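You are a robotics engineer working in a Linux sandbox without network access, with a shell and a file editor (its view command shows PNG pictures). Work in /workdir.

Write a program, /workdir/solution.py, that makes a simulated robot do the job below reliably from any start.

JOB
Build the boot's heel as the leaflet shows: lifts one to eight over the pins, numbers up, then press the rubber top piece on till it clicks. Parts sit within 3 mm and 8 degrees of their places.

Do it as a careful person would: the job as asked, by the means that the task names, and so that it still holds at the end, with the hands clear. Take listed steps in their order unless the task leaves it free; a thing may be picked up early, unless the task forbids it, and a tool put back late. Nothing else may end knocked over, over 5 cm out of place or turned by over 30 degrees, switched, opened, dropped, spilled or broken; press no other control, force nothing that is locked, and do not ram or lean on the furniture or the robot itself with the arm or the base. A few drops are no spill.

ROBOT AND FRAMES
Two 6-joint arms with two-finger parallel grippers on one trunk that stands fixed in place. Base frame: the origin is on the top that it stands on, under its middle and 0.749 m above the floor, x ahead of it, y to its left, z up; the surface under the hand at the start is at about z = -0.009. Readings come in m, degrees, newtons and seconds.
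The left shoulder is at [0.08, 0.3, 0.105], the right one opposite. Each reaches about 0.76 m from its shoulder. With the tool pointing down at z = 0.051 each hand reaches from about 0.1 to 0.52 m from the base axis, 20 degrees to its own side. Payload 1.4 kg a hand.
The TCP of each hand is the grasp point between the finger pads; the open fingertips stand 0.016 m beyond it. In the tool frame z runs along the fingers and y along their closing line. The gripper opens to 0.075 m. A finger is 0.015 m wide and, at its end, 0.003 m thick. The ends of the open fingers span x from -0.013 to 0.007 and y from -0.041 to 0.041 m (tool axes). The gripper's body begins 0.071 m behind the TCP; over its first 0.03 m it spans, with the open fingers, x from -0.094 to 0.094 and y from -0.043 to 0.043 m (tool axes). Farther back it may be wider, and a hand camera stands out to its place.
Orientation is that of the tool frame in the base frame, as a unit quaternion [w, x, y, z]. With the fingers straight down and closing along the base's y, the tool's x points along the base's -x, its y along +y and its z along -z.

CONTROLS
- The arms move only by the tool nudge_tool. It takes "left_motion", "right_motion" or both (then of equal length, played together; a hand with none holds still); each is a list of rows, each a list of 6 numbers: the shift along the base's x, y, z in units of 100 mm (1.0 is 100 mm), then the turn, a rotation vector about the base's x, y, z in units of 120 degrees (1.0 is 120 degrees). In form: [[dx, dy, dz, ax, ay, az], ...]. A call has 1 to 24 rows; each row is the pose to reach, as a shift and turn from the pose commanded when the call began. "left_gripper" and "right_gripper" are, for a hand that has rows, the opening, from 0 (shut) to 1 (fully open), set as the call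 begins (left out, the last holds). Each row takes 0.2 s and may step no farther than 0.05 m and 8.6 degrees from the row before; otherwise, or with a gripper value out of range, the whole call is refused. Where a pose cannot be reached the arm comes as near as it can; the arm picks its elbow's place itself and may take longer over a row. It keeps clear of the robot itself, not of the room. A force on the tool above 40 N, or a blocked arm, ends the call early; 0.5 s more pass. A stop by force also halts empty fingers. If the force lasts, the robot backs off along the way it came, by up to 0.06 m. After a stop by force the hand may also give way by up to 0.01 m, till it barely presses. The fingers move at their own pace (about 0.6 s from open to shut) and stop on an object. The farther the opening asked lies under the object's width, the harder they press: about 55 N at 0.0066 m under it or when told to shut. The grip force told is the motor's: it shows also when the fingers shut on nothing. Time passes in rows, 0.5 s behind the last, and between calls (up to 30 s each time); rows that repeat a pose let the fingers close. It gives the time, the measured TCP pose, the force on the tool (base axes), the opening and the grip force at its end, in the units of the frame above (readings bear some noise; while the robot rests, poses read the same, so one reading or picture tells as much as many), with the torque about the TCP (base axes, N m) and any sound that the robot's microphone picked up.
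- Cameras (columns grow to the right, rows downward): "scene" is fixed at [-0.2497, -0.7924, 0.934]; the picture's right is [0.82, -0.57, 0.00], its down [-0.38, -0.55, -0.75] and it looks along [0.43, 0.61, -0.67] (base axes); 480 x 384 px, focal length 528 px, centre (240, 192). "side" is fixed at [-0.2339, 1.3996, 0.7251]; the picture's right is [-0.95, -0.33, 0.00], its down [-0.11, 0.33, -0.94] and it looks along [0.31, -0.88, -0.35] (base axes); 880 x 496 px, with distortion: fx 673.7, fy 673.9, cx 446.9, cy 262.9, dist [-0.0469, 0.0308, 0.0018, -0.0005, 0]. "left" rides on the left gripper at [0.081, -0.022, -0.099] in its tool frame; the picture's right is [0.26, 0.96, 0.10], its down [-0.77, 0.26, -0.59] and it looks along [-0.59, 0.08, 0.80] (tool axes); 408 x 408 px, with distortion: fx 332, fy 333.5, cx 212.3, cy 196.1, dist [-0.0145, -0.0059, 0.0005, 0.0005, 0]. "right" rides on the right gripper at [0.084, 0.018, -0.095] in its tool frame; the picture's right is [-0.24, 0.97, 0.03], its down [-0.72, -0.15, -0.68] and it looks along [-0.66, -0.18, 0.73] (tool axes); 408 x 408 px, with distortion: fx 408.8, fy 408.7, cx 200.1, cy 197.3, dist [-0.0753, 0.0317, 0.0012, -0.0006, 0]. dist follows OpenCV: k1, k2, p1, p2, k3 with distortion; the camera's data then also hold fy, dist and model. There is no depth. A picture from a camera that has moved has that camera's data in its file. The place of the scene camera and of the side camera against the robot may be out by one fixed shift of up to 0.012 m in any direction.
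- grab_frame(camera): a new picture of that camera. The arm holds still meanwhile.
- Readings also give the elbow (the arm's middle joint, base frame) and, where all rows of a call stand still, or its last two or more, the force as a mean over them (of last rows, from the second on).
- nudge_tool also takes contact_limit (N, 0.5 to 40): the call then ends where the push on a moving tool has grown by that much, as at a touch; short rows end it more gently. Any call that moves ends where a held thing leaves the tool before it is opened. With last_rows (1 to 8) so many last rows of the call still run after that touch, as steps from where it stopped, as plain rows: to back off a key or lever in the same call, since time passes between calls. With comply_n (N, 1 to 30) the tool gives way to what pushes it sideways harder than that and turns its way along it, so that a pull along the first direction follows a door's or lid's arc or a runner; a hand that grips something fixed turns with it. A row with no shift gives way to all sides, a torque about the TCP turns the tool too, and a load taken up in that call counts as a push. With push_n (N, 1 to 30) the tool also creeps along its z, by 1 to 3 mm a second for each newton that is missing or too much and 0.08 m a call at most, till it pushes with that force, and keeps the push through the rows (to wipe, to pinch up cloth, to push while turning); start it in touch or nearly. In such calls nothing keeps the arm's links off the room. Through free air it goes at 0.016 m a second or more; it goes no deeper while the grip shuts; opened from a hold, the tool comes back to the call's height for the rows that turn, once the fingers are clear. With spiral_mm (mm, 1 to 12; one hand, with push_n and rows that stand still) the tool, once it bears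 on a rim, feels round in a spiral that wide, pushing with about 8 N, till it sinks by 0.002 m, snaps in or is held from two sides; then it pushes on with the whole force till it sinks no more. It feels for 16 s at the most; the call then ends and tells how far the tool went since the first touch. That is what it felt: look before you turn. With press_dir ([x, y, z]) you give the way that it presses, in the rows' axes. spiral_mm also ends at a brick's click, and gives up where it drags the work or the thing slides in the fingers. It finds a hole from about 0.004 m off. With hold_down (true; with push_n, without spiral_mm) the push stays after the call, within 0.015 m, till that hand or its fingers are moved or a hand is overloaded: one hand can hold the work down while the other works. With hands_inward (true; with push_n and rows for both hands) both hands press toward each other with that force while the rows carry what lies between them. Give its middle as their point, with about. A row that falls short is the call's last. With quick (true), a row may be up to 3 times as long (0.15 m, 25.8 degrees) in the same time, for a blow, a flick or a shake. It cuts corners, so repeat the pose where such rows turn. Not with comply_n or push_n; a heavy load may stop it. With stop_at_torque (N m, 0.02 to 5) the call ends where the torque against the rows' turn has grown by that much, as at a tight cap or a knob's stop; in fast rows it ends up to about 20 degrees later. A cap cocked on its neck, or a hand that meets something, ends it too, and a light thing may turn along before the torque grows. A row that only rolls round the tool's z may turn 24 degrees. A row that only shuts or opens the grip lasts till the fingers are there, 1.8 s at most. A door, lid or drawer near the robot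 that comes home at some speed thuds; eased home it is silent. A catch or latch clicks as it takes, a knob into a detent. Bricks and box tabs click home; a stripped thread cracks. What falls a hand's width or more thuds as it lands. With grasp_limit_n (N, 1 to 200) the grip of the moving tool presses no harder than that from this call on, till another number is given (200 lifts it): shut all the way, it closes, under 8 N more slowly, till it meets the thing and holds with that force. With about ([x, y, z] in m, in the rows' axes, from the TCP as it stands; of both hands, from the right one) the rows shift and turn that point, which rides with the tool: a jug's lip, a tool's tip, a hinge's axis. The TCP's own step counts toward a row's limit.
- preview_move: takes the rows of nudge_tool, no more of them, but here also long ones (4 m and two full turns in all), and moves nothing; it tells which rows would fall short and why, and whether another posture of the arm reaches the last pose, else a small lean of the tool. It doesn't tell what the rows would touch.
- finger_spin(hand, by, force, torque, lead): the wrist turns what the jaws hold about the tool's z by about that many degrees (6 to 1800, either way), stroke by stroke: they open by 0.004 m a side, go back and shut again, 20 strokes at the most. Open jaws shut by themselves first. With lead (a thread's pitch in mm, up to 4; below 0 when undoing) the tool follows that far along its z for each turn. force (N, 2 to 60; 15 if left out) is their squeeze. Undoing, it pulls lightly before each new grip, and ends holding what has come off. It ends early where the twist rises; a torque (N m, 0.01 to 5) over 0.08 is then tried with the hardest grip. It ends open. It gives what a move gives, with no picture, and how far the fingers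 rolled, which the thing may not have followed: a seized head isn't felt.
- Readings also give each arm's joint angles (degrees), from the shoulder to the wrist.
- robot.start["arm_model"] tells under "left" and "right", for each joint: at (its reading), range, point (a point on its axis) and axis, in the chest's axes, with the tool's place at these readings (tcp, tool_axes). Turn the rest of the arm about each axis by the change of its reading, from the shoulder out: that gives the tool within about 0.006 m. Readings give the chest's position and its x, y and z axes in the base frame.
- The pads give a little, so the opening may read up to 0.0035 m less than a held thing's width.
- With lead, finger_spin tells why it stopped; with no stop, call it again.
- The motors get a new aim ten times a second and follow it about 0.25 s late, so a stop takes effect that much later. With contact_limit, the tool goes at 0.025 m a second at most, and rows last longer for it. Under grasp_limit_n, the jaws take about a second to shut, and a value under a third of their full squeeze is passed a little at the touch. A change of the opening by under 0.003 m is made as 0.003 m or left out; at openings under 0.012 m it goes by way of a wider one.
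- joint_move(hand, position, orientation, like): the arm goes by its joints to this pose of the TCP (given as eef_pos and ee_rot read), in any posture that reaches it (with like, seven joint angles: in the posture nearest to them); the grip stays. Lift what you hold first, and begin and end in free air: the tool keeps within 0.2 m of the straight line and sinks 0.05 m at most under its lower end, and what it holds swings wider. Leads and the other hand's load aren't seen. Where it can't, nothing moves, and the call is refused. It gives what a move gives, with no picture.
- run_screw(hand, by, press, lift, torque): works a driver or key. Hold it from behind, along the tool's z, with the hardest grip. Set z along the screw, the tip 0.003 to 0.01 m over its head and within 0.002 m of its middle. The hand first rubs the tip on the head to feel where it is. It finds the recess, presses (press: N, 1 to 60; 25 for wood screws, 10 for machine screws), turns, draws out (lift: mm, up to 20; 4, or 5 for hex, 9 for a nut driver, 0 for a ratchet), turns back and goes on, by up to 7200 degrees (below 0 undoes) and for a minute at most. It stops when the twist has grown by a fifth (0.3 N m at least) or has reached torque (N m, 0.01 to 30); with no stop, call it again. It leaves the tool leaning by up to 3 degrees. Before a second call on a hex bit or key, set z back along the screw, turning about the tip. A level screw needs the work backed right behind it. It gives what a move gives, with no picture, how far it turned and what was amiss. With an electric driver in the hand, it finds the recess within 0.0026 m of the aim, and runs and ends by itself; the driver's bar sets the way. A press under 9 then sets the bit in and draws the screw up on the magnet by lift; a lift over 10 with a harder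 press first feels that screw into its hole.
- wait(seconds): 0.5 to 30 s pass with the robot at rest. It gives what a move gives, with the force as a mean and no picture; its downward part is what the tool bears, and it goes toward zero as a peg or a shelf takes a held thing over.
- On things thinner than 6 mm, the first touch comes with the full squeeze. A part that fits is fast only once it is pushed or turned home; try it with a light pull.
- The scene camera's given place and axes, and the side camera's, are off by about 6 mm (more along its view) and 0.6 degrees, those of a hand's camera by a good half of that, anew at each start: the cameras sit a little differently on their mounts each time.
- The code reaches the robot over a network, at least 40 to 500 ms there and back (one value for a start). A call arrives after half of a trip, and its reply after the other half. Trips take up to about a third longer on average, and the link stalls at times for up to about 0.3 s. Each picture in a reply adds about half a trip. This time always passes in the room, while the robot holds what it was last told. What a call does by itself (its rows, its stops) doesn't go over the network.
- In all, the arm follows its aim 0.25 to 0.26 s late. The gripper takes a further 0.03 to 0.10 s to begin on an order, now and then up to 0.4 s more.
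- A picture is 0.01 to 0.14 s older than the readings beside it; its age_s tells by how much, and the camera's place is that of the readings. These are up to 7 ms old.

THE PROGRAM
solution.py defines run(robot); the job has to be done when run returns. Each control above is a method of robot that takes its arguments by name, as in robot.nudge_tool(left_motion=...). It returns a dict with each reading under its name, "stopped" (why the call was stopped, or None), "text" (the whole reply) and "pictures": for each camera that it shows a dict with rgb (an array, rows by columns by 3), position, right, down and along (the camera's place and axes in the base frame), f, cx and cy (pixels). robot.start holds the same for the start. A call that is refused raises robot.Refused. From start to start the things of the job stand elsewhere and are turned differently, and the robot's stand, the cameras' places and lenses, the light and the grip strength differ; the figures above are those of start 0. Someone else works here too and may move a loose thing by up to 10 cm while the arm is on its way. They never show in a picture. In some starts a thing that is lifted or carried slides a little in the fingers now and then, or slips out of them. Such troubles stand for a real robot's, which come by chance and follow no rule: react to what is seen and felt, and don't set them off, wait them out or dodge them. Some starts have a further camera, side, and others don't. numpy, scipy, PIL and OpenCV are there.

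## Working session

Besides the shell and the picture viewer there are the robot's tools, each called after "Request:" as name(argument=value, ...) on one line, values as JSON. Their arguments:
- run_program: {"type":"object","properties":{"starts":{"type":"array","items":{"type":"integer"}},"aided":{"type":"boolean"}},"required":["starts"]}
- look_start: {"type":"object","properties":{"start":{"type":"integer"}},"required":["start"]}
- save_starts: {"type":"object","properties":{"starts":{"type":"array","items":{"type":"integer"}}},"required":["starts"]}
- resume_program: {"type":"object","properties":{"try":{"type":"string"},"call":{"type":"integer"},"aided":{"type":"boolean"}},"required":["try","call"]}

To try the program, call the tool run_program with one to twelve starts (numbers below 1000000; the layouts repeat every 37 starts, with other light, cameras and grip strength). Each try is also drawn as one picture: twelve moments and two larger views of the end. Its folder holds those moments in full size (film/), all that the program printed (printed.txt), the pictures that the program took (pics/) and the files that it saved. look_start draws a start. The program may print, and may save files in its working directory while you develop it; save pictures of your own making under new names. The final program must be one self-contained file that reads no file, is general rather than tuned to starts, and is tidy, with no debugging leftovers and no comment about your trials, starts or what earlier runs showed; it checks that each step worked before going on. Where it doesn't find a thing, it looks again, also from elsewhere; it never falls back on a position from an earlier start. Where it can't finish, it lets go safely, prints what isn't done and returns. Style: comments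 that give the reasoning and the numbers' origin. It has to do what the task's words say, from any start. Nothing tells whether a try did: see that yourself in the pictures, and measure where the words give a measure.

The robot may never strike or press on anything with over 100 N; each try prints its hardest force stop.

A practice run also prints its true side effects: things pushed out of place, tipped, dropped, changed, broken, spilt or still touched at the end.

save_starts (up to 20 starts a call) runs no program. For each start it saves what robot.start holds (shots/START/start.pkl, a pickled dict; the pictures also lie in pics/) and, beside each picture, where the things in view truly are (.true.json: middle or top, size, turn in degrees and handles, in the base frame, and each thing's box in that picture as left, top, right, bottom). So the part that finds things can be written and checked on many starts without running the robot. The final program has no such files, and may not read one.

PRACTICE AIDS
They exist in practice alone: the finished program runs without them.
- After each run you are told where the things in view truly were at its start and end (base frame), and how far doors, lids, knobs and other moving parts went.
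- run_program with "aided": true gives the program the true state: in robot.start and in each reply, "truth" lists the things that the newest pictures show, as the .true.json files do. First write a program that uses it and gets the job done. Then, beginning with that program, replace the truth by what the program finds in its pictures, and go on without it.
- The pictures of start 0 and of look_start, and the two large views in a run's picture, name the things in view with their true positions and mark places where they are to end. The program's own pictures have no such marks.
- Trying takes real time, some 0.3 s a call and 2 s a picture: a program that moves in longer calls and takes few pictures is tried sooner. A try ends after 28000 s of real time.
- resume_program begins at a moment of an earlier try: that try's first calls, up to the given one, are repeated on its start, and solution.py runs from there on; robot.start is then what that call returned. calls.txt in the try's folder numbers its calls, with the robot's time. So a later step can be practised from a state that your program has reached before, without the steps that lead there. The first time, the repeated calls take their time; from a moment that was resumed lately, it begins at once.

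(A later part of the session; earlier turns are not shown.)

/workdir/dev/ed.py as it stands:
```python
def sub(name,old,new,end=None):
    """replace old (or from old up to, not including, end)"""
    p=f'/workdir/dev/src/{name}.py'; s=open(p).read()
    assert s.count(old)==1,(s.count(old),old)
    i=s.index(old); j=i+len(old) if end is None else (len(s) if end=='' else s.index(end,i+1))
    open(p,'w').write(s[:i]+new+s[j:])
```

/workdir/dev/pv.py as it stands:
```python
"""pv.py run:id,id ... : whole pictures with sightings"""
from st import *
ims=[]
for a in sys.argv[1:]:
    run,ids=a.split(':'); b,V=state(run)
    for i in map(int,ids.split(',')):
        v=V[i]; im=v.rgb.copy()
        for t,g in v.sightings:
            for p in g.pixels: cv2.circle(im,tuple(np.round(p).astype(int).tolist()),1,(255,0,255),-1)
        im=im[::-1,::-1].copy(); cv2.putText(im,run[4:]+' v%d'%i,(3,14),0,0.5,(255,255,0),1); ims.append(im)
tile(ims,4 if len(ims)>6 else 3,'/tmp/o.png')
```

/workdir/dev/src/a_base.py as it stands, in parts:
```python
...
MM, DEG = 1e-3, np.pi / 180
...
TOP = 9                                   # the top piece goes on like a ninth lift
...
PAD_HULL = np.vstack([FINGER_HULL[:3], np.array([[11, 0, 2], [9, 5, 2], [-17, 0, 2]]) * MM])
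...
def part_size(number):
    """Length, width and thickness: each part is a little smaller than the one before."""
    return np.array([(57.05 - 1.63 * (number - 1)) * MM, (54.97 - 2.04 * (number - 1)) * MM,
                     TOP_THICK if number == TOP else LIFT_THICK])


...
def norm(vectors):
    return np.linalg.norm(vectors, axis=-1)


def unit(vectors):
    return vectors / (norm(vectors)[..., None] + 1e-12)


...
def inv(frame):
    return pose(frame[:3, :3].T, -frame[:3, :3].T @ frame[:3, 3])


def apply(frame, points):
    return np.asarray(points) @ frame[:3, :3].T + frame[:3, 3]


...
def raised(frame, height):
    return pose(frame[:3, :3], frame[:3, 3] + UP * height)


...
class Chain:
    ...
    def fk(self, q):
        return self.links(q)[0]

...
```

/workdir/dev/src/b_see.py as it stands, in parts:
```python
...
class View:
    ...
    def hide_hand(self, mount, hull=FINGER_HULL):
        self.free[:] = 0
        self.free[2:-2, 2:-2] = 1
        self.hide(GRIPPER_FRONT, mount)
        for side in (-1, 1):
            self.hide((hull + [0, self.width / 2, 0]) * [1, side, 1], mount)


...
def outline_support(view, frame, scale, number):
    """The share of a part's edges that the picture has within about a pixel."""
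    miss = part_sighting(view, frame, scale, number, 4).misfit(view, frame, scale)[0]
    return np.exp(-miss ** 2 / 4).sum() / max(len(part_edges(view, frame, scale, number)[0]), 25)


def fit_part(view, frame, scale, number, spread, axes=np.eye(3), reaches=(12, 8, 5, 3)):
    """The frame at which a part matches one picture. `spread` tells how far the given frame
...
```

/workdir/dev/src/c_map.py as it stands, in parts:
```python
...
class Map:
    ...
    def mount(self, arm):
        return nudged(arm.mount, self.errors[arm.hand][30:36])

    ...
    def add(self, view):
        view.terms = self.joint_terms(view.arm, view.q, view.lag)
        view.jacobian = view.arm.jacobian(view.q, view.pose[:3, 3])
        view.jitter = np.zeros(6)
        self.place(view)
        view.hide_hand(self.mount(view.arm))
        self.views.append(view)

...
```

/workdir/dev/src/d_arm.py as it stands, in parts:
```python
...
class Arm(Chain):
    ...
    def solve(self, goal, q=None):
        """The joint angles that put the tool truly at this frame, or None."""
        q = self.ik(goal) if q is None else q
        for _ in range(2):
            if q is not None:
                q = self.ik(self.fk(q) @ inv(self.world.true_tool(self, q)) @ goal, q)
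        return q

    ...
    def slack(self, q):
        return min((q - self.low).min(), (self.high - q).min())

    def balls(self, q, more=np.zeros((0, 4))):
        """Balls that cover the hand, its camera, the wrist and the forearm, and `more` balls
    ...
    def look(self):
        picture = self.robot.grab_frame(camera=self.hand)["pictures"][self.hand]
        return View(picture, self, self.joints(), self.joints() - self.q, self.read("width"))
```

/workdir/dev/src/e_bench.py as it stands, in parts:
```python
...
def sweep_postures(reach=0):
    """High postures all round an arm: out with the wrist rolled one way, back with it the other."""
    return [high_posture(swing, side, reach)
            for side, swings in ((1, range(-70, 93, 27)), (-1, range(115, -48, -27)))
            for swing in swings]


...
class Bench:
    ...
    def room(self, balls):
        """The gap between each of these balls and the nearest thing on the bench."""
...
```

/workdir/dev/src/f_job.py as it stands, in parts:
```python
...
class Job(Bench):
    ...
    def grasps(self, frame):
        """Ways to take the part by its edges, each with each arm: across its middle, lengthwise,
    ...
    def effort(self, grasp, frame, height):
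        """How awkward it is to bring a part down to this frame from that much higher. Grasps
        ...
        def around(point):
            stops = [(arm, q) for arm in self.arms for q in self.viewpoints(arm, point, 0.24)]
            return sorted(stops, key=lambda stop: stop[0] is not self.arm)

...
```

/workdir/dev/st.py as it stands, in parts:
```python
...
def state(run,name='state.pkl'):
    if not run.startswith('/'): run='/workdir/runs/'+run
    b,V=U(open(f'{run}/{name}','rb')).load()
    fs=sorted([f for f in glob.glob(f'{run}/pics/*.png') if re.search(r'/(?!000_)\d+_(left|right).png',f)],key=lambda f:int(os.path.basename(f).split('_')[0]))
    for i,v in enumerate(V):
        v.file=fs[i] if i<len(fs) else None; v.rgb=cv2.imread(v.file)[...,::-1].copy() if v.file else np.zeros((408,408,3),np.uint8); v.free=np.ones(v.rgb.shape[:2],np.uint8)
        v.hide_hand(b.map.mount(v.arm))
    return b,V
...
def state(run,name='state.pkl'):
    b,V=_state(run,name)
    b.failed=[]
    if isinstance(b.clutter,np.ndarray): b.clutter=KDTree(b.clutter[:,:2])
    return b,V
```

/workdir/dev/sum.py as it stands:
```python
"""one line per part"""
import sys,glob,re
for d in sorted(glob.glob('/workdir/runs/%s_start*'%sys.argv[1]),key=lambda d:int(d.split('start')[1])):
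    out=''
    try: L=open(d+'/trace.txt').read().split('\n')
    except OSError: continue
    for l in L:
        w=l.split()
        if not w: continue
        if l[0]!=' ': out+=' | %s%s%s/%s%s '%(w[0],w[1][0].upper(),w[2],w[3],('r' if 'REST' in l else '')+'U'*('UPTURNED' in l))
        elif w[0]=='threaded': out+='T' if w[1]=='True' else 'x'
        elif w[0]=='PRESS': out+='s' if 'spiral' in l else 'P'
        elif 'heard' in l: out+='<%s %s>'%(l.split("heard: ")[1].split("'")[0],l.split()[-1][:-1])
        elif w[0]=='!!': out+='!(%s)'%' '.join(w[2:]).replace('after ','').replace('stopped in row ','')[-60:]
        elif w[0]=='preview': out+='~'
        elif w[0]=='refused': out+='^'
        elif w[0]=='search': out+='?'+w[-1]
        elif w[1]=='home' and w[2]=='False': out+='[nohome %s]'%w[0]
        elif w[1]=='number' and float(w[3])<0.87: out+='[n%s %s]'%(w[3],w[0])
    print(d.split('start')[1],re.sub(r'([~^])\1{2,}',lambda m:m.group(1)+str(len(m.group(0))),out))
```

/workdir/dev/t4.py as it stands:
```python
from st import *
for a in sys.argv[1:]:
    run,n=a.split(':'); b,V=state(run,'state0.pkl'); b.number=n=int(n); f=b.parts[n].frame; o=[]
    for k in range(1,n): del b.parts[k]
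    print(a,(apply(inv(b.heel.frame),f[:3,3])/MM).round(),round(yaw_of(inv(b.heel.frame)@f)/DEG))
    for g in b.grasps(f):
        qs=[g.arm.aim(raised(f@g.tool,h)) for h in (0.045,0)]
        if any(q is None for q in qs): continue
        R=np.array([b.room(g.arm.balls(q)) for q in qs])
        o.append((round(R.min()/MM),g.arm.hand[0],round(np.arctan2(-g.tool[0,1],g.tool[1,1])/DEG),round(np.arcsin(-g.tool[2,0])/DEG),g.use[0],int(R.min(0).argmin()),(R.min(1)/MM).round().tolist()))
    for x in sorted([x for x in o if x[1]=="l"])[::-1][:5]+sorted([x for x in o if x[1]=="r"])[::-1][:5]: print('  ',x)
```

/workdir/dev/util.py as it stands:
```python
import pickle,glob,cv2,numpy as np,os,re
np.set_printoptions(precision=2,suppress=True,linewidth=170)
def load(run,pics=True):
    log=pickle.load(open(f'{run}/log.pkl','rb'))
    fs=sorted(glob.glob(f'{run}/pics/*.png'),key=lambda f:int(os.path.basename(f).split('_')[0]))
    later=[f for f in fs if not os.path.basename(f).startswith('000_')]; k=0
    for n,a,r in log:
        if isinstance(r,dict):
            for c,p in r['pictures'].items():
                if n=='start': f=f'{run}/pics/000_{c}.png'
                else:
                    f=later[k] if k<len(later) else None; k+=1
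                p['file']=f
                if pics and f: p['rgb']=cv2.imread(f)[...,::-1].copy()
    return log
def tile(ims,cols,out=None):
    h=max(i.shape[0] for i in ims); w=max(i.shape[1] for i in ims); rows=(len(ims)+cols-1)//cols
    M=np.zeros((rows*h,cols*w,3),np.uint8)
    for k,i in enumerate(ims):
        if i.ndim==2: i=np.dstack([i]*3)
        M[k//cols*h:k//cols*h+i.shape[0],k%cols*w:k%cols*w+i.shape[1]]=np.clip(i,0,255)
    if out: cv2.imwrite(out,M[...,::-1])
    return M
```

Request:
run_program(starts=[14,7,17], aided=true)

```text
start 14: the program ran to its end; ended at 3937 s after 2894 calls; force stops 0; side effects: none; picture: runs/027_start14/film.png
truly, at the start (base frame, m): heel lift middle [0.41, -0.395, 0.019], turned 174.0 degrees; heel lift middle [0.078, 0.085, 0.019], turned 145.0 degrees; heel lift middle [0.199, 0.084, 0.019], turned 121.0 degrees; heel lift middle [0.133, 0.027, 0.019], turned -23.0 degrees; heel lift middle [0.362, -0.286, 0.019], turned -10.0 degrees; heel lift middle [0.44, -0.317, 0.019], turned -35.0 degrees; heel lift middle [0.334, -0.369, 0.019], turned 154.0 degrees; heel lift middle [0.145, 0.149, 0.019], turned -56.0 degrees; rubber top piece middle [0.016, -0.171, 0.003], turned 171.0 degrees; ribbed board middle [0.383, -0.342, 0.008], turned -24.0 degrees; sealed cement tin middle [0.333, 0.487, 0.059], turned 86.0 degrees; heel leaflet middle [0.514, 0.142, 0.134], turned -46.0 degrees; ribbed board middle [0.14, 0.083, 0.008], turned -48.0 degrees
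truly, at the end (base frame, m): heel lift middle [0.214, -0.021, 0.121], turned -47.0 degrees; heel lift middle [0.215, -0.022, 0.126], turned -47.0 degrees; heel lift middle [0.215, -0.022, 0.131], turned -47.0 degrees; heel lift middle [0.216, -0.023, 0.137], turned -47.0 degrees; heel lift middle [0.216, -0.024, 0.142], turned -47.0 degrees; heel lift middle [0.216, -0.024, 0.148], turned -47.0 degrees; heel lift middle [0.217, -0.025, 0.154], turned -47.0 degrees; heel lift middle [0.217, -0.026, 0.159], turned -48.0 degrees; rubber top piece middle [0.016, -0.171, 0.003], turned 171.0 degrees; sealed cement tin middle [0.333, 0.487, 0.059], turned 86.0 degrees; ribbed board middle [0.387, -0.343, 0.008], turned -25.0 degrees
Part 8: the arm falls short.
Part 9: there is no clear way.
Part 9: there is no clear way.
Part 9: there is no clear way.
Part 9: the hand does not get there.
Part 9: there is no clear way.
Part 9: there is no clear way.
Part 9: there is no clear way.
Part 9: the hand does not get there.
Part 9: there is no clear way.
Part 9: there is no clear way.
Part 9: there is no clear way.
Part 9: there is no clear way.
Part 9: there is no clear way.
Part 9: the arm falls short.
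Part 9: the hand does not get there.
Stopped at the top piece: fifteen attempts have failed. Not on the heel: the top piece.

start 7: the program ran to its end; ended at 533 s after 292 calls; force stops 0; side effects: none; picture: runs/027_start7/film.png
truly, at the start (base frame, m): heel lift middle [0.179, -0.123, 0.011], turned -101.0 degrees; heel lift middle [0.299, -0.094, 0.011], turned 53.0 degrees; heel lift middle [0.26, -0.171, 0.011], turned 41.0 degrees; heel lift middle [0.296, 0.475, 0.011], turned -128.0 degrees; heel lift middle [0.286, 0.348, 0.011], turned -157.0 degrees; heel lift middle [0.223, -0.052, 0.011], turned 61.0 degrees; heel lift middle [0.231, 0.427, 0.011], turned 20.0 degrees; heel lift middle [0.347, 0.396, 0.011], turned -141.0 degrees; rubber top piece middle [0.401, 0.556, -0.003], turned 19.0 degrees; sneaker middle [0.353, -0.457, 0.04], turned -3.0 degrees; ribbed board middle [0.239, -0.11, 0.0], turned -119.0 degrees; ribbed board middle [0.289, 0.41, 0.0], turned -145.0 degrees; heel leaflet middle [0.538, -0.061, 0.133], turned -126.0 degrees
truly, at the end (base frame, m): heel lift middle [0.312, 0.171, 0.123], turned -120.0 degrees; heel lift middle [0.312, 0.17, 0.129], turned -120.0 degrees; heel lift middle [0.312, 0.169, 0.135], turned -119.0 degrees; heel lift middle [0.312, 0.168, 0.141], turned -120.0 degrees; heel lift middle [0.311, 0.167, 0.147], turned -120.0 degrees; heel lift middle [0.222, -0.055, 0.011], turned 62.0 degrees; heel lift middle [0.23, 0.426, 0.011], turned 20.0 degrees; heel lift middle [0.346, 0.396, 0.011], turned -141.0 degrees; rubber top piece middle [0.401, 0.556, -0.003], turned 19.0 degrees; sneaker middle [0.353, -0.457, 0.04], turned -3.0 degrees; ribbed board middle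 [0.288, 0.409, 0.0], turned -145.0 degrees
Stopped at lift 6: no arm can bring it to the heel. Not on the heel: lift 6, lift 7, lift 8, the top piece.

start 17: the program ran to its end; ended at 1152 s after 642 calls; force stops 1, the hardest at 40 N; side effects: none; picture: runs/027_start17/film.png
truly, at the start (base frame, m): heel lift middle [0.283, 0.258, 0.016], turned -77.0 degrees; heel lift middle [0.377, 0.179, 0.016], turned 79.0 degrees; heel lift middle [0.355, -0.21, 0.016], turned -59.0 degrees; heel lift middle [0.425, -0.25, 0.016], turned 50.0 degrees; heel lift middle [0.302, 0.164, 0.016], turned -105.0 degrees; heel lift middle [0.468, -0.161, 0.016], turned -106.0 degrees; heel lift middle [0.393, -0.136, 0.016], turned 69.0 degrees; heel lift middle [0.368, 0.27, 0.016], turned -85.0 degrees; rubber top piece middle [0.115, 0.19, 0.001], turned 36.0 degrees; ribbed board middle [0.334, 0.216, 0.005], turned -78.0 degrees; ribbed board middle [0.415, -0.189, 0.005], turned -112.0 degrees; sealed cement tin middle [0.645, 0.267, 0.057], turned 10.0 degrees; sneaker middle [0.641, -0.427, 0.046], turned 77.0 degrees; heel leaflet middle [0.647, -0.023, 0.126], turned -84.0 degrees
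truly, at the end (base frame, m): heel lift middle [0.278, 0.015, 0.125], turned -87.0 degrees; heel lift middle [0.278, 0.014, 0.131], turned -88.0 degrees; heel lift middle [0.278, 0.013, 0.136], turned -89.0 degrees; heel lift middle [0.278, 0.012, 0.142], turned -88.0 degrees; heel lift middle [0.278, 0.011, 0.148], turned -89.0 degrees; heel lift middle [0.278, 0.011, 0.154], turned -88.0 degrees; heel lift middle [0.278, 0.009, 0.16], turned -88.0 degrees; heel lift middle [0.278, 0.009, 0.166], turned -89.0 degrees; rubber top piece middle [0.278, 0.008, 0.174], turned -88.0 degrees; ribbed board middle [0.334, 0.216, 0.005], turned -78.0 degrees
Part 9: a pose is out of reach.
The heel is built: eight lifts, and the top piece has clicked home.
```

```bash
cd /workdir/dev && export OMP_NUM_THREADS=1; python3 sum.py 027; python3 t4.py 027_start7:6; python3 - <<'E'
import pickle,collections,re
L=pickle.load(open('/workdir/runs/027_start14/log.pkl','rb'))
c=collections.Counter()
for n,k,r in L:
    if n=='preview_move' and 'left_motion' in k and isinstance(r,dict) and 'every' not in r['text']:
        c[re.sub(r'\d+, ','',r['text'][:150])]+=1
for t,n in c.most_common(8): print(n,t)
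E
```

```text
7  | 1L90/18 T | 2L180/0r  | 2L90/12 T | 3R-90/6r  | 3L90/18 T | 4L90/18 xT | 5L90/18 T!(no arm can bring it to the heel (v81))
14  | 1R90/18 T | 2L90/18r  | 2L0/18 T | 3L-90/-12r  | 3L0/18 T | 4R0/30r ~~ | 4R90/18 T | 5R90/18 T | 6R90/18 T | 7R90/18 T | 8R90/18 !(the arm falls short (v100)) | 8L0/0r  | 8L0/18 T^11 | 9R0/-12r ~20!(there is no clear way (v112))^18 | 9R0/-24r ~15!(there is no clear way (v112))^33 | 9R0/-18r ~20!(there is no clear way (v112))^48 | 9R0/-30r !(the hand does not get there (v113))^57 | 9R0/-12r ~20!(there is no clear way (v113))^60 | 9R-90/-6r ~19!(there is no clear way (v113))^56 | 9L90/12r ~20!(there is no clear way (v113))^70 | 9R0/-30r !(the hand does not get there (v114))^76 | 9L0/12r ~13!(there is no clear way (v114))^72 | 9R0/-12r ~20!(there is no clear way (v114))^76 | 9R-90/-6r ~19!(there is no clear way (v114))^77 | 9L0/6r ~!(there is no clear way (v114))^77 | 9L90/12r ~20!(there is no clear way (v114))^72 | 9R0/-24r !(the arm falls short (v115))^77 | 9R0/-36r !(the hand does not get there (v116))
17  | 1L0/18 T | 2L0/18 xT | 3R0/-24r  | 3L0/18 T | 4R0/0r  | 4R180/24 T | 5L0/18 T | 6R180/24 xT | 7L0/-30r  | 7L0/18 T | 8L0/18 T^3 | 9R90/36r  | 9L0/18 [n0.00 v119]TP!(a pose is out of reach (v122))[nohome v123][nohome v124][nohome v125][nohome v126]!(ed its limit at 40 N (the readings are from the stop) (v129))?v136 | 9R180/30 [n0.84 v140]T<snap 18>P
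027_start7:6 [ 227.   36. -107.] -178
   (-20, 'l', -90, -6, 'b', 9, [-20.0, -13.0])
   (-21, 'l', 180, -18, 'm', 14, [18.0, -21.0])
   (-26, 'l', -90, 0, 'b', 9, [-26.0, -13.0])
   (-28, 'l', 180, -12, 'm', 14, [12.0, -28.0])
   (-28, 'l', 180, -12, 'b', 14, [14.0, -28.0])
   (8, 'r', 0, 48, 'b', 14, [17.0, 8.0])
   (3, 'r', 0, 42, 'b', 5, [8.0, 3.0])
   (2, 'r', 0, 48, 'm', 5, [4.0, 2.0])
   (-4, 'r', -90, -36, 'b', 14, [3.0, -4.0])
   (-5, 'r', -90, -30, 'b', 14, [-2.0, -5.0])
19 left hand would fall short: row 24 (row 16: the arm would meet the other arm; short by 0.014 m and 1.0 degrees; no cle
17 left hand would fall short: row 24 (row 16: the arm would meet the other arm; short by 0.016 m and 2.0 degrees; no cle
16 left hand would fall short: row 24 (row 14: the arm would meet the robot's body; short by 0.047 m and 5.0 degr
15 left hand would fall short: row 24 (row 16: the arm would meet the other arm; short by 0.008 m and 0.0 degrees; no cle
14 left hand would fall short: row 24 (row 14: the arm would meet the robot's body; short by 0.043 m and 4.0 degr
12 left hand would fall short: row 24 (row 14: the arm would meet the robot's body; short by 0.038 m and 4.0 degr
12 left hand would fall short: row 24 (row 16: the arm would meet the other arm; short by 0.008 m and 1.0 degrees; anothe
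12 left hand would fall short: row 24 (row 16: the arm would meet the other arm; short by 0.094 m and 27.0 degrees; no cl
```

```bash
cd /workdir/dev && rm -f /tmp/o.png; python3 - <<'E'
import cv2,glob,numpy as np
fs=sorted(glob.glob('/workdir/runs/027_start7/film/*')); print([f.split('/')[-1] for f in fs])
a=cv2.imread('/workdir/runs/027_start7/pics/000_scene.png'); b=cv2.imread(fs[11]); 
cv2.imwrite('/tmp/o.png',np.hstack([cv2.resize(x,(720,576),interpolation=cv2.INTER_CUBIC) for x in (a,b)]))
E
```

```text
['00_0s.png', '01_24s.png', '02_50s.png', '03_76s.png', '04_103s.png', '05_138s.png', '06_168s.png', '07_221s.png', '08_277s.png', '09_343s.png', '10_429s.png', '11_533s.png']
```

View /tmp/o.png

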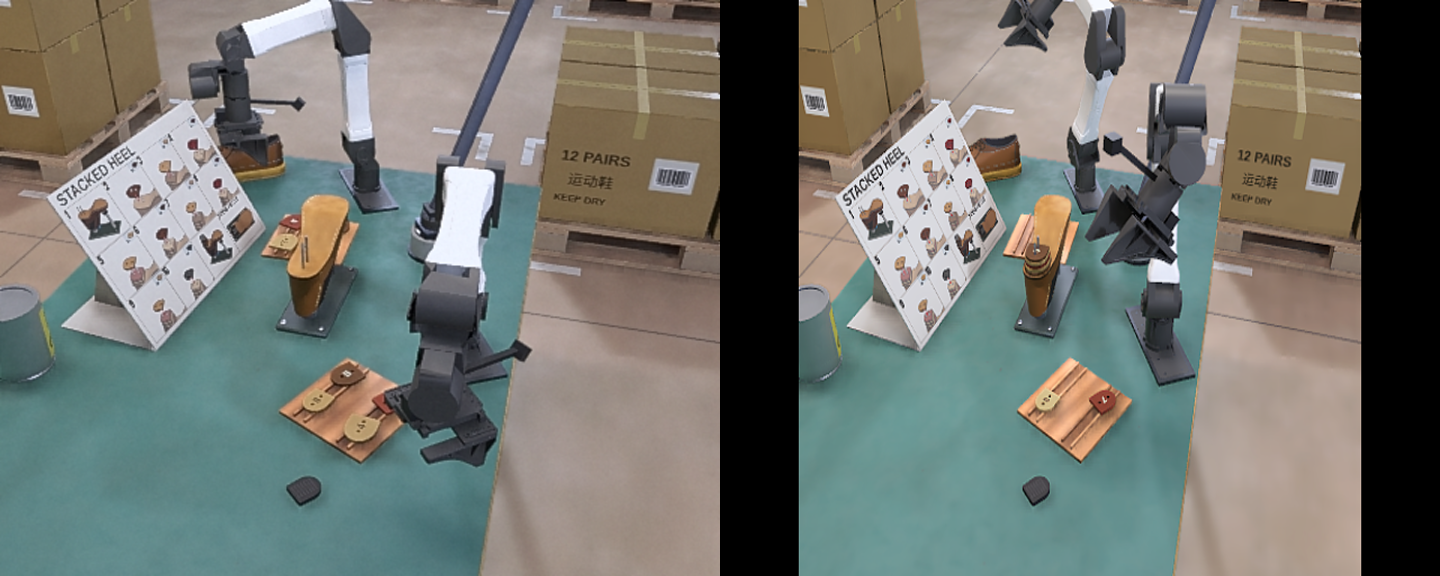

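```bash
cd /workdir/dev && export OMP_NUM_THREADS=1; python3 - <<'E'
from st import *
b,V=state('027_start7'); b.number=6; f=b.parts[6].frame
print((f[:3,3]/MM).round(), (apply(inv(b.heel.frame),f[:3,3])/MM).round(), b.map.scale)
for g in b.grasps(f):
    if g.arm.hand=='right' and abs(np.arctan2(-g.tool[0,1],g.tool[1,1]))<0.1 and np.arcsin(-g.tool[2,0])>0.5:
        qs=[g.arm.solve(raised(f@g.tool,h)) for h in (0.045,0)]
        if any(q is None for q in qs): continue
        R=np.array([b.room(g.arm.balls(q)) for q in qs])
        print(round(np.arcsin(-g.tool[2,0])/DEG),g.use,(R.min(1)/MM).round(),R.argmin(1),[(q/DEG).round().tolist() for q in qs],b.effort(g,f,0.045))
E
grep -n "^9" -A60 ../runs/027_start17/trace.txt | cut -c1-200 | head -64
```

```text
[221. -53.  16.] [ 228.   36. -105.] 1.0338979911933361
30 build [ -5. -20.] [10  5] [[55.0, -12.0, 130.0, 31.0, 87.0, -5.0], [56.0, -8.0, 138.0, 20.0, 87.0, -5.0]] inf
36 build [ 0. -8.] [10  5] [[55.0, -17.0, 136.0, 24.0, 86.0, -5.0], [55.0, -12.0, 144.0, 12.0, 86.0, -5.0]] inf
42 build [9. 4.] [10  5] [[54.0, -22.0, 142.0, 17.0, 85.0, -5.0], [55.0, -16.0, 150.0, 4.0, 86.0, -5.0]] 11.375791443266106
48 build [18.  8.] [11 14] [[54.0, -26.0, 149.0, 9.0, 85.0, -5.0], [54.0, -20.0, 157.0, -5.0, 85.0, -5.0]] 5.303066800166904
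54 build [25. -8.] [11 14] [[53.0, -31.0, 155.0, 1.0, 84.0, -4.0], [54.0, -22.0, 163.0, -15.0, 84.0, -4.0]] inf
30 move [-15. -32.] [11 12] [[56.0, -9.0, 128.0, 31.0, 87.0, -5.0], [56.0, -5.0, 135.0, 19.0, 87.0, -5.0]] inf
36 move [ -9. -21.] [11 12] [[55.0, -14.0, 134.0, 23.0, 86.0, -5.0], [55.0, -9.0, 142.0, 11.0, 86.0, -5.0]] inf
42 move [-2. -9.] [11  5] [[55.0, -18.0, 140.0, 16.0, 86.0, -5.0], [55.0, -13.0, 148.0, 3.0, 86.0, -4.0]] inf
48 move [5. 3.] [11  5] [[54.0, -23.0, 147.0, 8.0, 85.0, -4.0], [55.0, -16.0, 154.0, -7.0, 85.0, -4.0]] 16.667522176220025
54 move [12. -8.] [11 14] [[54.0, -27.0, 153.0, -1.0, 84.0, -4.0], [54.0, -18.0, 161.0, -17.0, 84.0, -4.0]] inf
94:9 right 90 36 move at [113 190   8] tilt 0  REST [160  80   4] t 850 cpu 90
95-  v114 held [ 3.1 -1.4 -2.9] [0 0 0] sup 0.74 w 39.4 d 8.4  F [ 1 -1 -3]
96:9 left 0 18 build at [162  82  10] tilt 0   t 911 cpu 94
97-  v118 held [-3.5  0.8  4.7] [ 0 -2  0] sup 0.85 w 34.3 d 4.2  F [ 0 -1 -3]
98-  v119 held [-3.5  0.9  4.7] [ 0 -2  0] sup 0.86 w 34.3 d 4.2  F [-2  4 -3]
99-  v119 number 8 0.00 [6.9 7.3]
100-  v120 held [-3.3  0.7  4.8] [ 0 -1  0] sup 0.80 w 38.0 d 4.2 heel [-0.6  0.8 65.5] [0 1 0] F [ 5 -4  4]
101-  v121 held [-3.3  0.7  4.8] [ 0 -1  0] sup 0.80 w 38.0 d 4.2 heel [-0.6 -0.  66.1] [0 0 0] F [ 4 -4  3]
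102-  v122 held [-1.8  0.6  6.1] [ 0 -6  0] sup 0.87 w 38.0 d 1.8 heel [-2.6  1.3 55.4] [ 0 -6  0] F [ 2 -4  2]
103-  threaded True -5.1
104-  PRESS (8, 16, 24) {} [-1.7  0.  -1.4] False
105-  !! press_on a pose is out of reach (after v122)
106-  v123 home False
107-  v124 home False
108-  v125 home False
109-  v126 home False
110-  !! send stopped in row 14 (right hand): the force on the tool passed its limit at 40 N (the readings are from after the stop) (after v129)
111-  search -> v136
112:9 right 180 30 build at [274  10 185] tilt 0   t 1069 cpu 112
113-  v139 held [ 0.4  0.4 -0. ] [0 0 0] sup 0.95 w 38.2 d 7.8 heel [ -3.4  -2.1 110.8] [1 1 0] F [-4 -4 -6]
114-  v140 held [ 0.4  0.4 -0. ] [0 0 0] sup 0.95 w 38.2 d 7.8 heel [ -0.4  -2.  117.3] [0 0 0] F [-3 -2 -4]
115-  v140 number 8 0.84 [ 0. -1.]
116-  v141 held [ 0.4  0.4 -0. ] [0 0 0] sup 0.88 w 38.2 d 7.7 heel [-0.7  0.8 67.3] [0 0 0] F [4 3 3]
117-  v142 held [ 0.4  0.4 -0. ] [0 0 0] sup 0.95 w 38.2 d 7.7 heel [ 0.4 -1.5 65.4] [0 0 0] F [3 3 2]
118-  v143 held [ 0.4  0.4 -0. ] [0 0 0] sup 0.91 w 38.2 d 7.7 heel [-0.1 -0.7 66.9] [0 0 0] F [4 3 4]
119-  v144 held [ 0.4  0.4 -0. ] [0 0 0] sup 0.91 w 38.2 d 7.7 heel [ 0.4 -1.3 57.2] [0 0 0] F [1 0 1]
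120-  threaded True -3.6
121-   ['heard: snap'] t 1136.8 F [ 2 -4 18]
122-  PRESS (8, 16, 24) {} [-1.3 -1.9 -2.2] True
123-  v145 home True
```

```bash
cd /workdir/dev && export OMP_NUM_THREADS=1; cat held.py; cat calls.py; rm -f /tmp/o.png; python3 held.py 027_start17 114 118 120 122 139 141; python3 calls.py 027_start17 116 123 | cut -c1-220
```

```text
from st import *
b,V=state(sys.argv[1]); M=b.map; ims=[]
for i in map(int,sys.argv[2:]):
    v=V[i]; f=v.tool@v.held; sg=part_sighting(v,f,M.scale,v.number)
    ims.append(crop(v,f[:3,3],115,2.2,[(sg.pixels,(255,0,255)),(v.project(apply(f,np.vstack([sg.points,HOLES])*M.scale)),(0,0,255)),(v.project(apply(b.heel.frame,(HOLES+UP*PIN_LENGTH)*M.scale)),(0,255,0))]))
print(M.scale); tile(ims,3,'/tmp/o.png')
"""calls.py RUN v0 v1: the calls between two views"""
from st import *
run=sys.argv[1]; log=load('/workdir/runs/'+run,False); gi=[i for i,(n,a,r) in enumerate(log) if n=='grab_frame']+[len(log)]
for i in range(gi[int(sys.argv[2])]+1,gi[int(sys.argv[3])]):
    n,a,r=log[i]
    if n=='grab_frame': print('--view'); continue
    if not isinstance(r,dict): print(n,r); continue
    h='left' if 'left_motion' in a or a.get('hand')=='left' else 'right'
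    extra=[l for l in r['text'].split('\n') if not re.match(r'(left|right|chest|time_s)',l)]
    if n=='preview_move': print(i,n,r['text'][:200]); continue
    print(i,h[0],len(a.get(h+'_motion',[])),(np.array(r[h+'_eef_pos'])/MM).round(),'w',round(r[h+'_width']/MM),np.round(r[h+'_wrist_force']),np.round(r[h+'_joint angles'])[[0,1,3,4,5,6]].astype(int),*extra)
1.0169267734640886
515 l 5 [161.  86.  66.] w 53 [-0. -0.  2.] [ 62 -12 128  52  76 -48]
516 l 9 [162.  86.  31.] w 53 [-0.  1.  2.] [ 62  -8 133  43  76 -48]
517 l 9 [163.  87.  32.] w 53 [0. 0. 2.] [ 62  -9 133  44  76 -48]
518 l 9 [163.  86.  32.] w 53 [-0.  0.  2.] [ 62  -8 133  44  75 -48]
--view
520 l 12 [164.  85.  16.] w 53 [1. 3. 8.] [ 62  -7 136  39  75 -48]
521 l 3 [164.  85.  16.] w 53 [ 0. -0.  9.] [ 62  -7 136  39  75 -48]
522 l 3 [164.  85.  16.] w 53 [ 0.  2. 12.] [ 62  -7 136  39  75 -48]
523 l 3 [163.  84.  16.] w 53 [ 1.  4. 13.] [ 62  -7 136  39  75 -48]
524 l 5 [163.  84.  16.] w 34 [ 0.  2. 12.] [ 62  -7 136  39  75 -47]
525 l 7 [163.  88.  52.] w 34 [ 1. -1. -4.] [ 62 -10 129  50  75 -48]
526 l 1 [163.  87.  54.] w 34 [ 0. -1. -3.] [ 62 -10 129  50  75 -48]
--view
528 preview_move every row is in reach
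529 l 14 [304. -21. 266.] w 34 [-2.  4. -3.] [ 52  25  41  88  81 -32]
--view
531 l 10 [274.  16. 204.] w 38 [ 4. -4.  4.] [ 52  18  65  84  81 -32]
532 l 9 [275.  17. 204.] w 38 [ 4. -4.  4.] [ 52  17  66  83  80 -32]
533 l 9 [275.  17. 204.] w 38 [ 5. -4.  4.] [ 52  17  66  83  81 -32]
--view
535 l 9 [274.  17. 204.] w 38 [ 4. -4.  3.] [ 52  16  67  82  80 -32]
--view
537 l 8 [275.  18. 195.] w 38 [ 2. -4.  2.] [ 52  15  71  79  80 -32]
--view
539 l 12 [274.  18. 193.] w 38 [ 2. -1.  9.] [ 52  12  76  75  80 -32]
540 l 12 [274.  18. 192.] w 38 [-1. -0. 17.] [ 52   9  80  71  80 -32]
541 l 12 [274.  17. 187.] w 38 [-3.  3. 23.] [ 52   6  84  66  80 -32]
542 l 0 [274.  18. 193.] w 38 [-3.  3. -2.] [ 52   6  84  66  80 -32]
543 l 1 [274.  18. 193.] w 38 [-2.  3. -0.] [ 52   6  84  66  80 -32]
544 l 5 [274.  17. 191.] w 75 [-1.  1. -0.] [ 52   6  84  66  80 -32]
545 l 6 [274.  18. 233.] w 75 [-2.  4. -4.] [ 52   9  70  77  80 -32]
546 l 5 [274.  18. 233.] w 0 [-3.  3. -4.] [ 52   9  70  77  80 -32]
547 l 5 [275.  18. 233.] w 75 [-2.  1. -1.] [ 52   9  70  77  80 -32]
548 l 6 [281.  10. 283.] w 75 [ -5.   7. -10.] [ 52  15  50  87  80 -32]
549 l 0 [282.  10. 283.] w 75 [-1.  0. -1.] [ 52  15  50  87  80 -32]
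```

View /tmp/o.png

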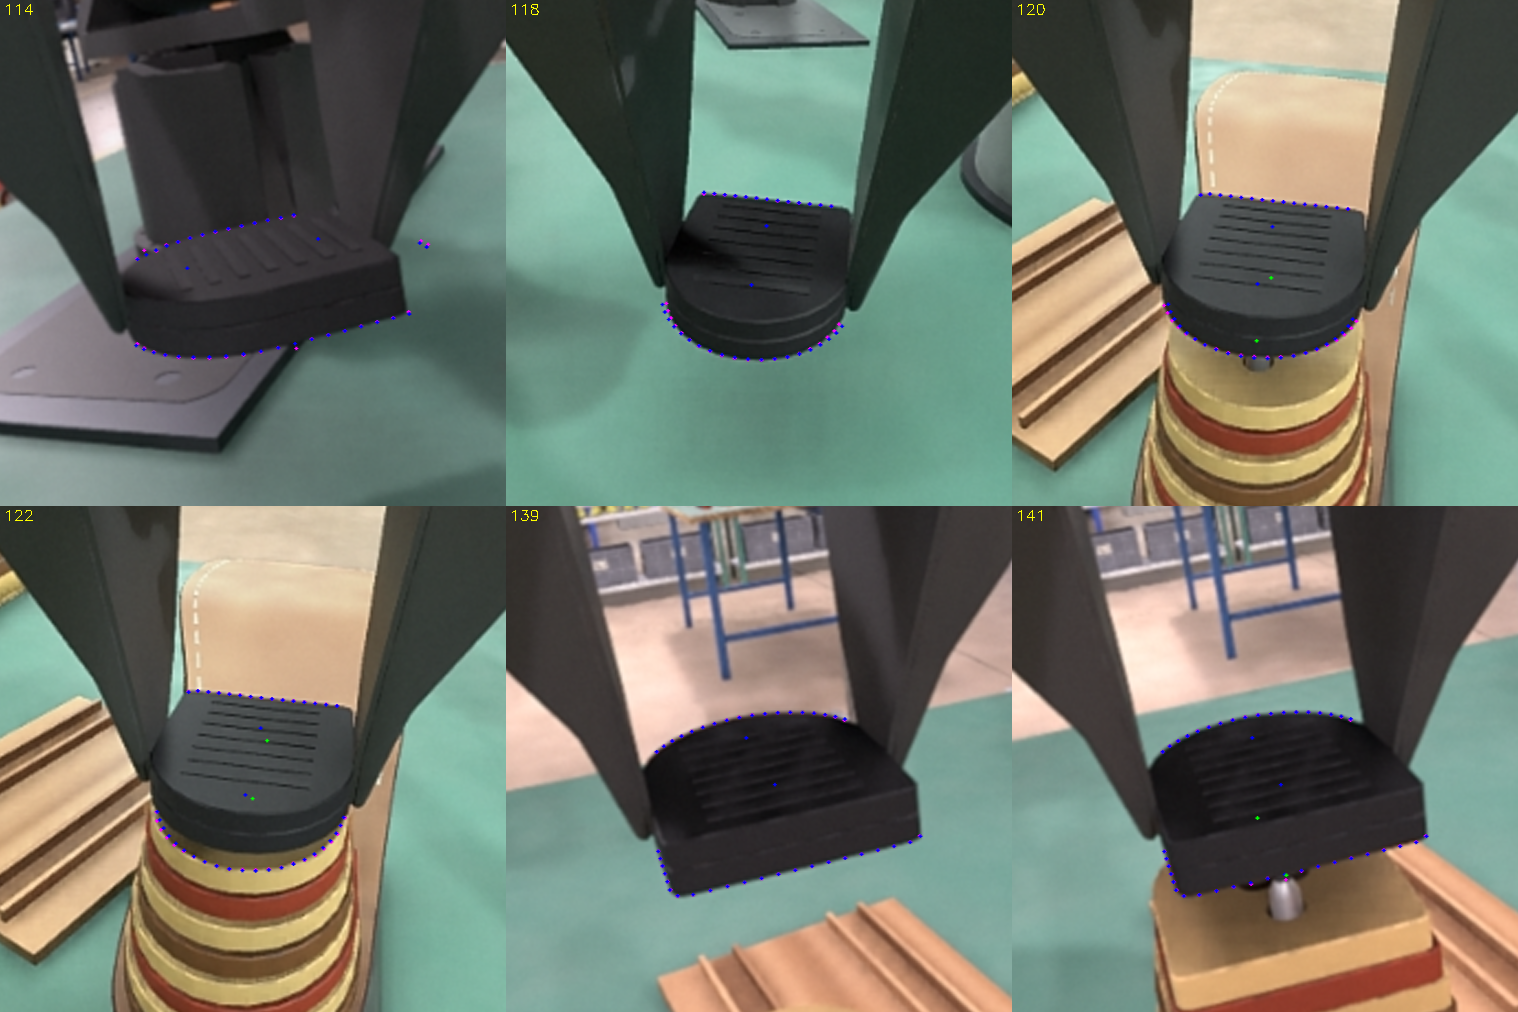

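```bash
cd /workdir/dev && export OMP_NUM_THREADS=1; python3 calls.py 027_start17 126 132 | cut -c1-260; cat room.py; python3 pv.py 027_start17:127,128,129,130,131,132,133,134
```

```text
561 l 1 [225.  12. 231.] w 75 [-1.  9. -7.] [ 66   5  76  81 115  57]
562 preview_move every row is in reach
563 l 20 [284. 102. 120.] w 75 [ 4. -1.  2.] [ 34  -3 109  59  63 -58]
--view
565 preview_move every row is in reach
566 l 14 [223.  67. 135.] w 75 [ 3. -2.  2.] [ 54  -6 108  58  90   4]
--view
568 preview_move every row is in reach
569 l 24 [285. 301. 272.] w 75 [ 2. -2. -1.] [-33 -24 101  84  59  75]
570 l 12 [257. 446. 341.] w 75 [ 0. -2. -4.] [-70 -26  93  86  51 111]
571 preview_move every row is in reach
572 r 24 [ 172. -122.  230.] w 75 [ 2. -1.  4.] [ 43 -20  98  86  84  63]
573 r 9 [196.   1. 141.] w 75 [-2. -3. -1.] [ 67   8  92  69 105  55]
--view
575 preview_move every row is in reach
576 r 14 [233. -35. 161.] w 75 [ 0.  0. -0.] [57 11 83 76 90  1] stops so far: 1, the hardest at 40 N stopped in row 14 (right hand): the force on the tool passed its limit at 40 N (the readings are from after the stop); the commanded pose is now the measured 
577 preview_move every row is in reach
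578 r 15 [277. -70. 150.] w 75 [-2. -1.  5.] [ 44   4  95  69  72 -56] stops so far: 1, the hardest at 40 N
--view
580 preview_move every row is in reach
581 r 24 [ 292. -238.  306.] w 75 [ 4. -0.  6.] [-16 -16  88  84  52  41] stops so far: 1, the hardest at 40 N
582 r 19 [ 258. -446.  344.] w 75 [0. 0. 1.] [-70 -26  93  85  51 111] stops so far: 1, the hardest at 40 N
583 preview_move every row is in reach
584 l 6 [257. 445. 341.] w 75 [ 0. -0.  0.] [-70 -26  93  86  51 111] stops so far: 1, the hardest at 40 N
--view
586 preview_move every row is in reach
587 l 9 [303. 340. 340.] w 75 [-1.  2.  2.] [-43 -26  93  86  52 112] stops so far: 1, the hardest at 40 N
"""room.py RUN:call ... model's room at a call's end"""
from st import *
for a in sys.argv[1:]:
    run,k=a.split(':'); b,V=state(run); log=load('/workdir/runs/'+run,False); n,args,r=log[int(k)]
    arm=b.arms['right_motion' in args]; q=np.radians(r[arm.hand+'_joint angles'])[arm.REAL]
    B=arm.balls(q); R=b.room(B); i=np.argsort(R)[:3]; T=b.map.true_tool(arm,q)
    print(a,'scale %.3f'%b.map.scale,[(int(j),round(R[j]/MM),(apply(inv(b.heel.frame),B[j,:3])/MM).round()) for j in i],'tcp',(apply(inv(b.heel.frame),T[:3,3])/MM).round())
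    S=np.c_[SOLE,np.interp(SOLE[:,0],[0.05,0.09,0.19],[0,0.02,0.028])]*b.map.scale; L=apply(inv(T)@b.heel.frame,S)/MM
    print('  sole in tool',L[np.argsort(norm(L-[-40,0,-80]))[:3]].round().tolist())
```

View /tmp/o.png

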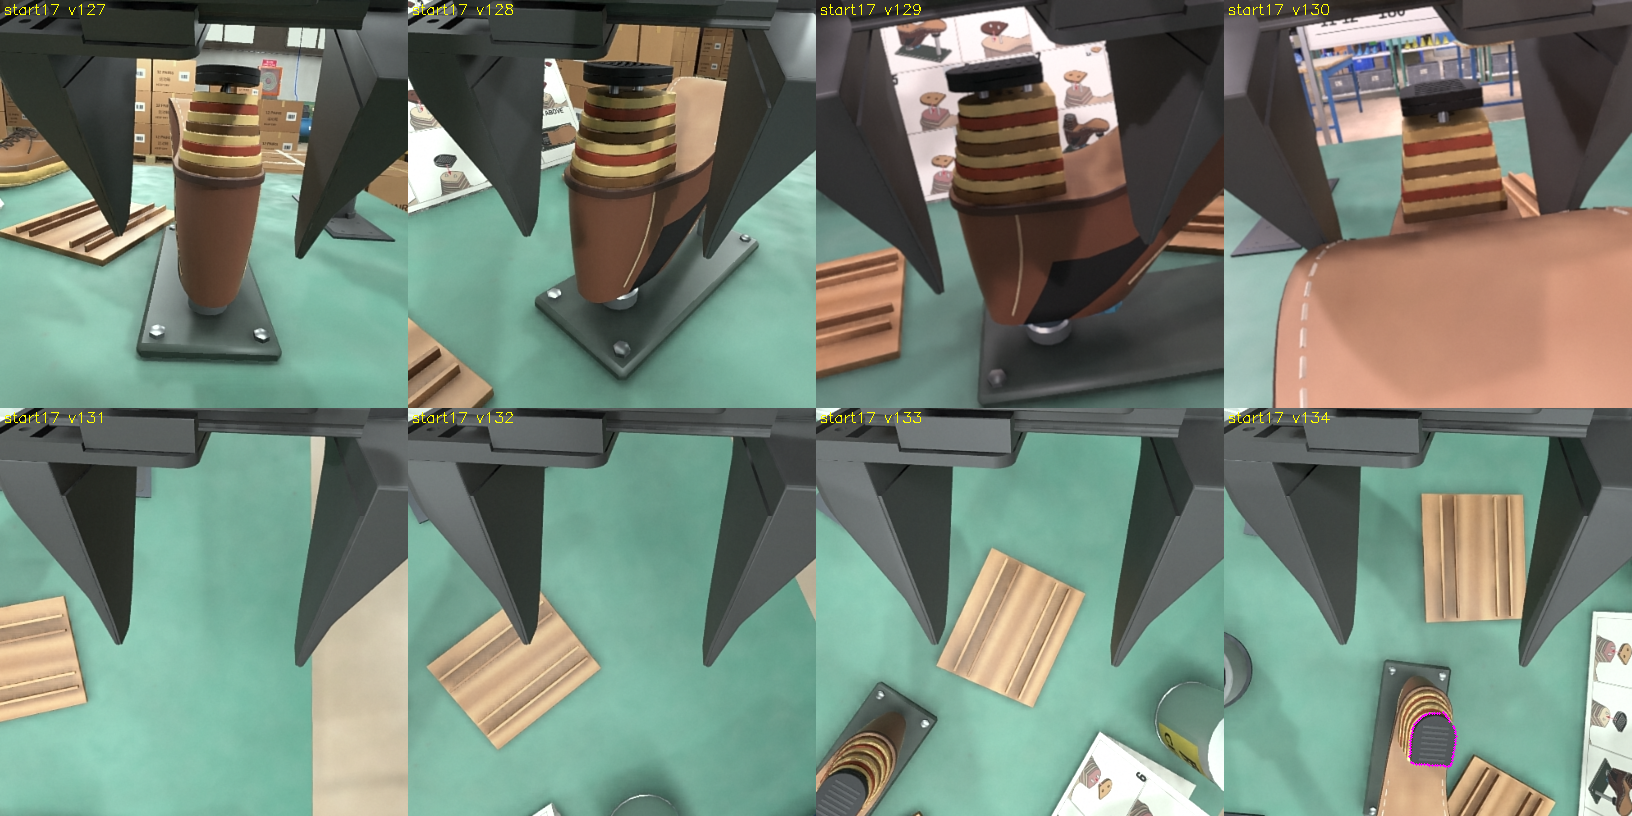

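```bash
cd /workdir/dev && export OMP_NUM_THREADS=1; python3 - <<'E'
from ed import sub
sub('d_arm','''(-80, 30, -70, 17))]) * MM
''','''(-80, 30, -70, 17))]) * MM
    TIPS = np.array([[0, -39, 10, 8], [0, 39, 10, 8]]) * MM       # and the open fingers' tips
''')
sub('e_bench','''        load = np.array([[0, -39, 10, 8], [0, 39, 10, 8]]) * MM   # the fingertips
''','''        load = arm.TIPS
''')
sub('e_bench','''                if q is not None and arm.slack(q) > 2 * DEG and self.room(arm.balls(q)).min() > 15 * MM:
''','''                if (q is not None and arm.slack(q) > 2 * DEG
                        and self.room(arm.balls(q, arm.TIPS)).min() > 15 * MM):
''')
sub('f_job','''        stops = [] if self.lost_at is None''','''        stops = [(arm, q) for arm in self.arms for reach in (0, 25) for q in sweep_postures(reach)
                 if self.room(arm.balls(q, arm.TIPS)).min() > 20 * MM]
        if self.lost_at is not None:
            over = [(arm, q) for arm, q in stops
                    if norm((arm.fk(q) @ arm.mount)[:2, 3] - self.lost_at[:2]) < 0.15]
            stops = over + around(np.r_[self.lost_at[:2], self.map.bench + 0.06]) + stops
''','''        if not any(shows_from''')
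sub('f_job','''        arm, number, scale = self.arm, self.number, self.map.scale
        view = arm.look()
        self.map.add(view)
        view.hide_hand''','''        arm, number, scale = self.arm, self.number, np.full(3, self.map.scale)
        view, across = arm.look(), abs(self.held[1, :2]).argmax()
        if number == TOP:                 # rubber squashes, to 1.5 mm more than the opening reads
            scale[across] = min((view.width + 1.5 * MM) / part_size(TOP)[across], scale[across])
        self.map.add(view)
        view.hide_hand''')
E
python3 - <<'E'
from st import *
# replay see_held of the top piece / lifts, first fits only
for run in ['027_start17','024_start18','024_start19','024_start32','021_start1']:
    b,V=state(run); o=[];l=[]
    for v in V:
        if getattr(v,'number',0) and v.width<0.06:
            n=v.number; v.hide_hand(b.map.mount(v.arm),PAD_HULL); r=[]
            for sq in (0,1):
                scale=np.full(3,b.map.scale); ac=abs(v.held[1,:2]).argmax()
                if sq and n==9: scale[ac]=min((v.width+1.5*MM)/part_size(9)[ac],scale[ac])
                sure=unit((v.held-v.arm.mount)[:3,3]*[1,0,1]); axes=v.tool[:3,:3]@np.c_[sure,[0,1,0],np.cross(sure,[0,1,0])]
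                f=fit_part(v,v.tool@v.held,scale,n,[0.01*MM,2*MM,2*MM,0.3*DEG,3*DEG,0.1*DEG],axes,(5,4,3)); r.append(outline_support(v,f,scale,n))
            if n==9: o.append('v%d w%.0f %.2f>%.2f'%(v.index,v.width/MM,*r))
            else: l.append(round(r[0],2))
    print(run,o[:9],np.sort(l)[:8])
E
```

```text
027_start17 ['v114 w39 0.74>0.81', 'v118 w34 0.85>0.85', 'v119 w34 0.85>0.85', 'v120 w38 0.80>0.80', 'v121 w38 0.80>0.80', 'v122 w38 0.87>0.87', 'v139 w38 0.95>0.95', 'v140 w38 0.95>0.95', 'v141 w38 0.88>0.88'] [0.82 0.83 0.85 0.86 0.86 0.86 0.86 0.87]
024_start18 ['v108 w34 0.72>0.91', 'v109 w34 0.73>0.91', 'v110 w38 0.97>0.97', 'v111 w38 0.90>0.90'] [0.78 0.82 0.84 0.84 0.85 0.85 0.86 0.86]
024_start19 ['v162 w33 0.70>0.91', 'v166 w38 0.78>0.90', 'v167 w38 0.75>0.86', 'v168 w42 0.93>0.93', 'v169 w42 0.93>0.93', 'v170 w42 0.95>0.95', 'v171 w42 0.91>0.91', 'v172 w42 0.93>0.93', 'v173 w42 0.96>0.96'] [0.51 0.54 0.55 0.56 0.6  0.6  0.62 0.71]
024_start32 ['v109 w34 0.68>0.92', 'v114 w40 0.79>0.96', 'v118 w39 0.71>0.80', 'v119 w39 0.83>0.91', 'v120 w43 0.88>0.88', 'v121 w43 0.91>0.91', 'v122 w43 0.91>0.91', 'v123 w43 0.91>0.91', 'v124 w43 0.90>0.90'] [0.82 0.82 0.82 0.83 0.83 0.83 0.83 0.83]
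021_start1 ['v102 w34 0.86>0.90', 'v103 w34 0.82>0.92', 'v104 w38 0.87>0.87', 'v105 w38 0.87>0.87', 'v106 w38 0.90>0.90', 'v107 w38 0.90>0.90', 'v108 w38 0.94>0.94', 'v109 w38 0.89>0.89', 'v110 w38 0.91>0.91'] [0.8  0.82 0.82 0.83 0.83 0.83 0.83 0.84]
```

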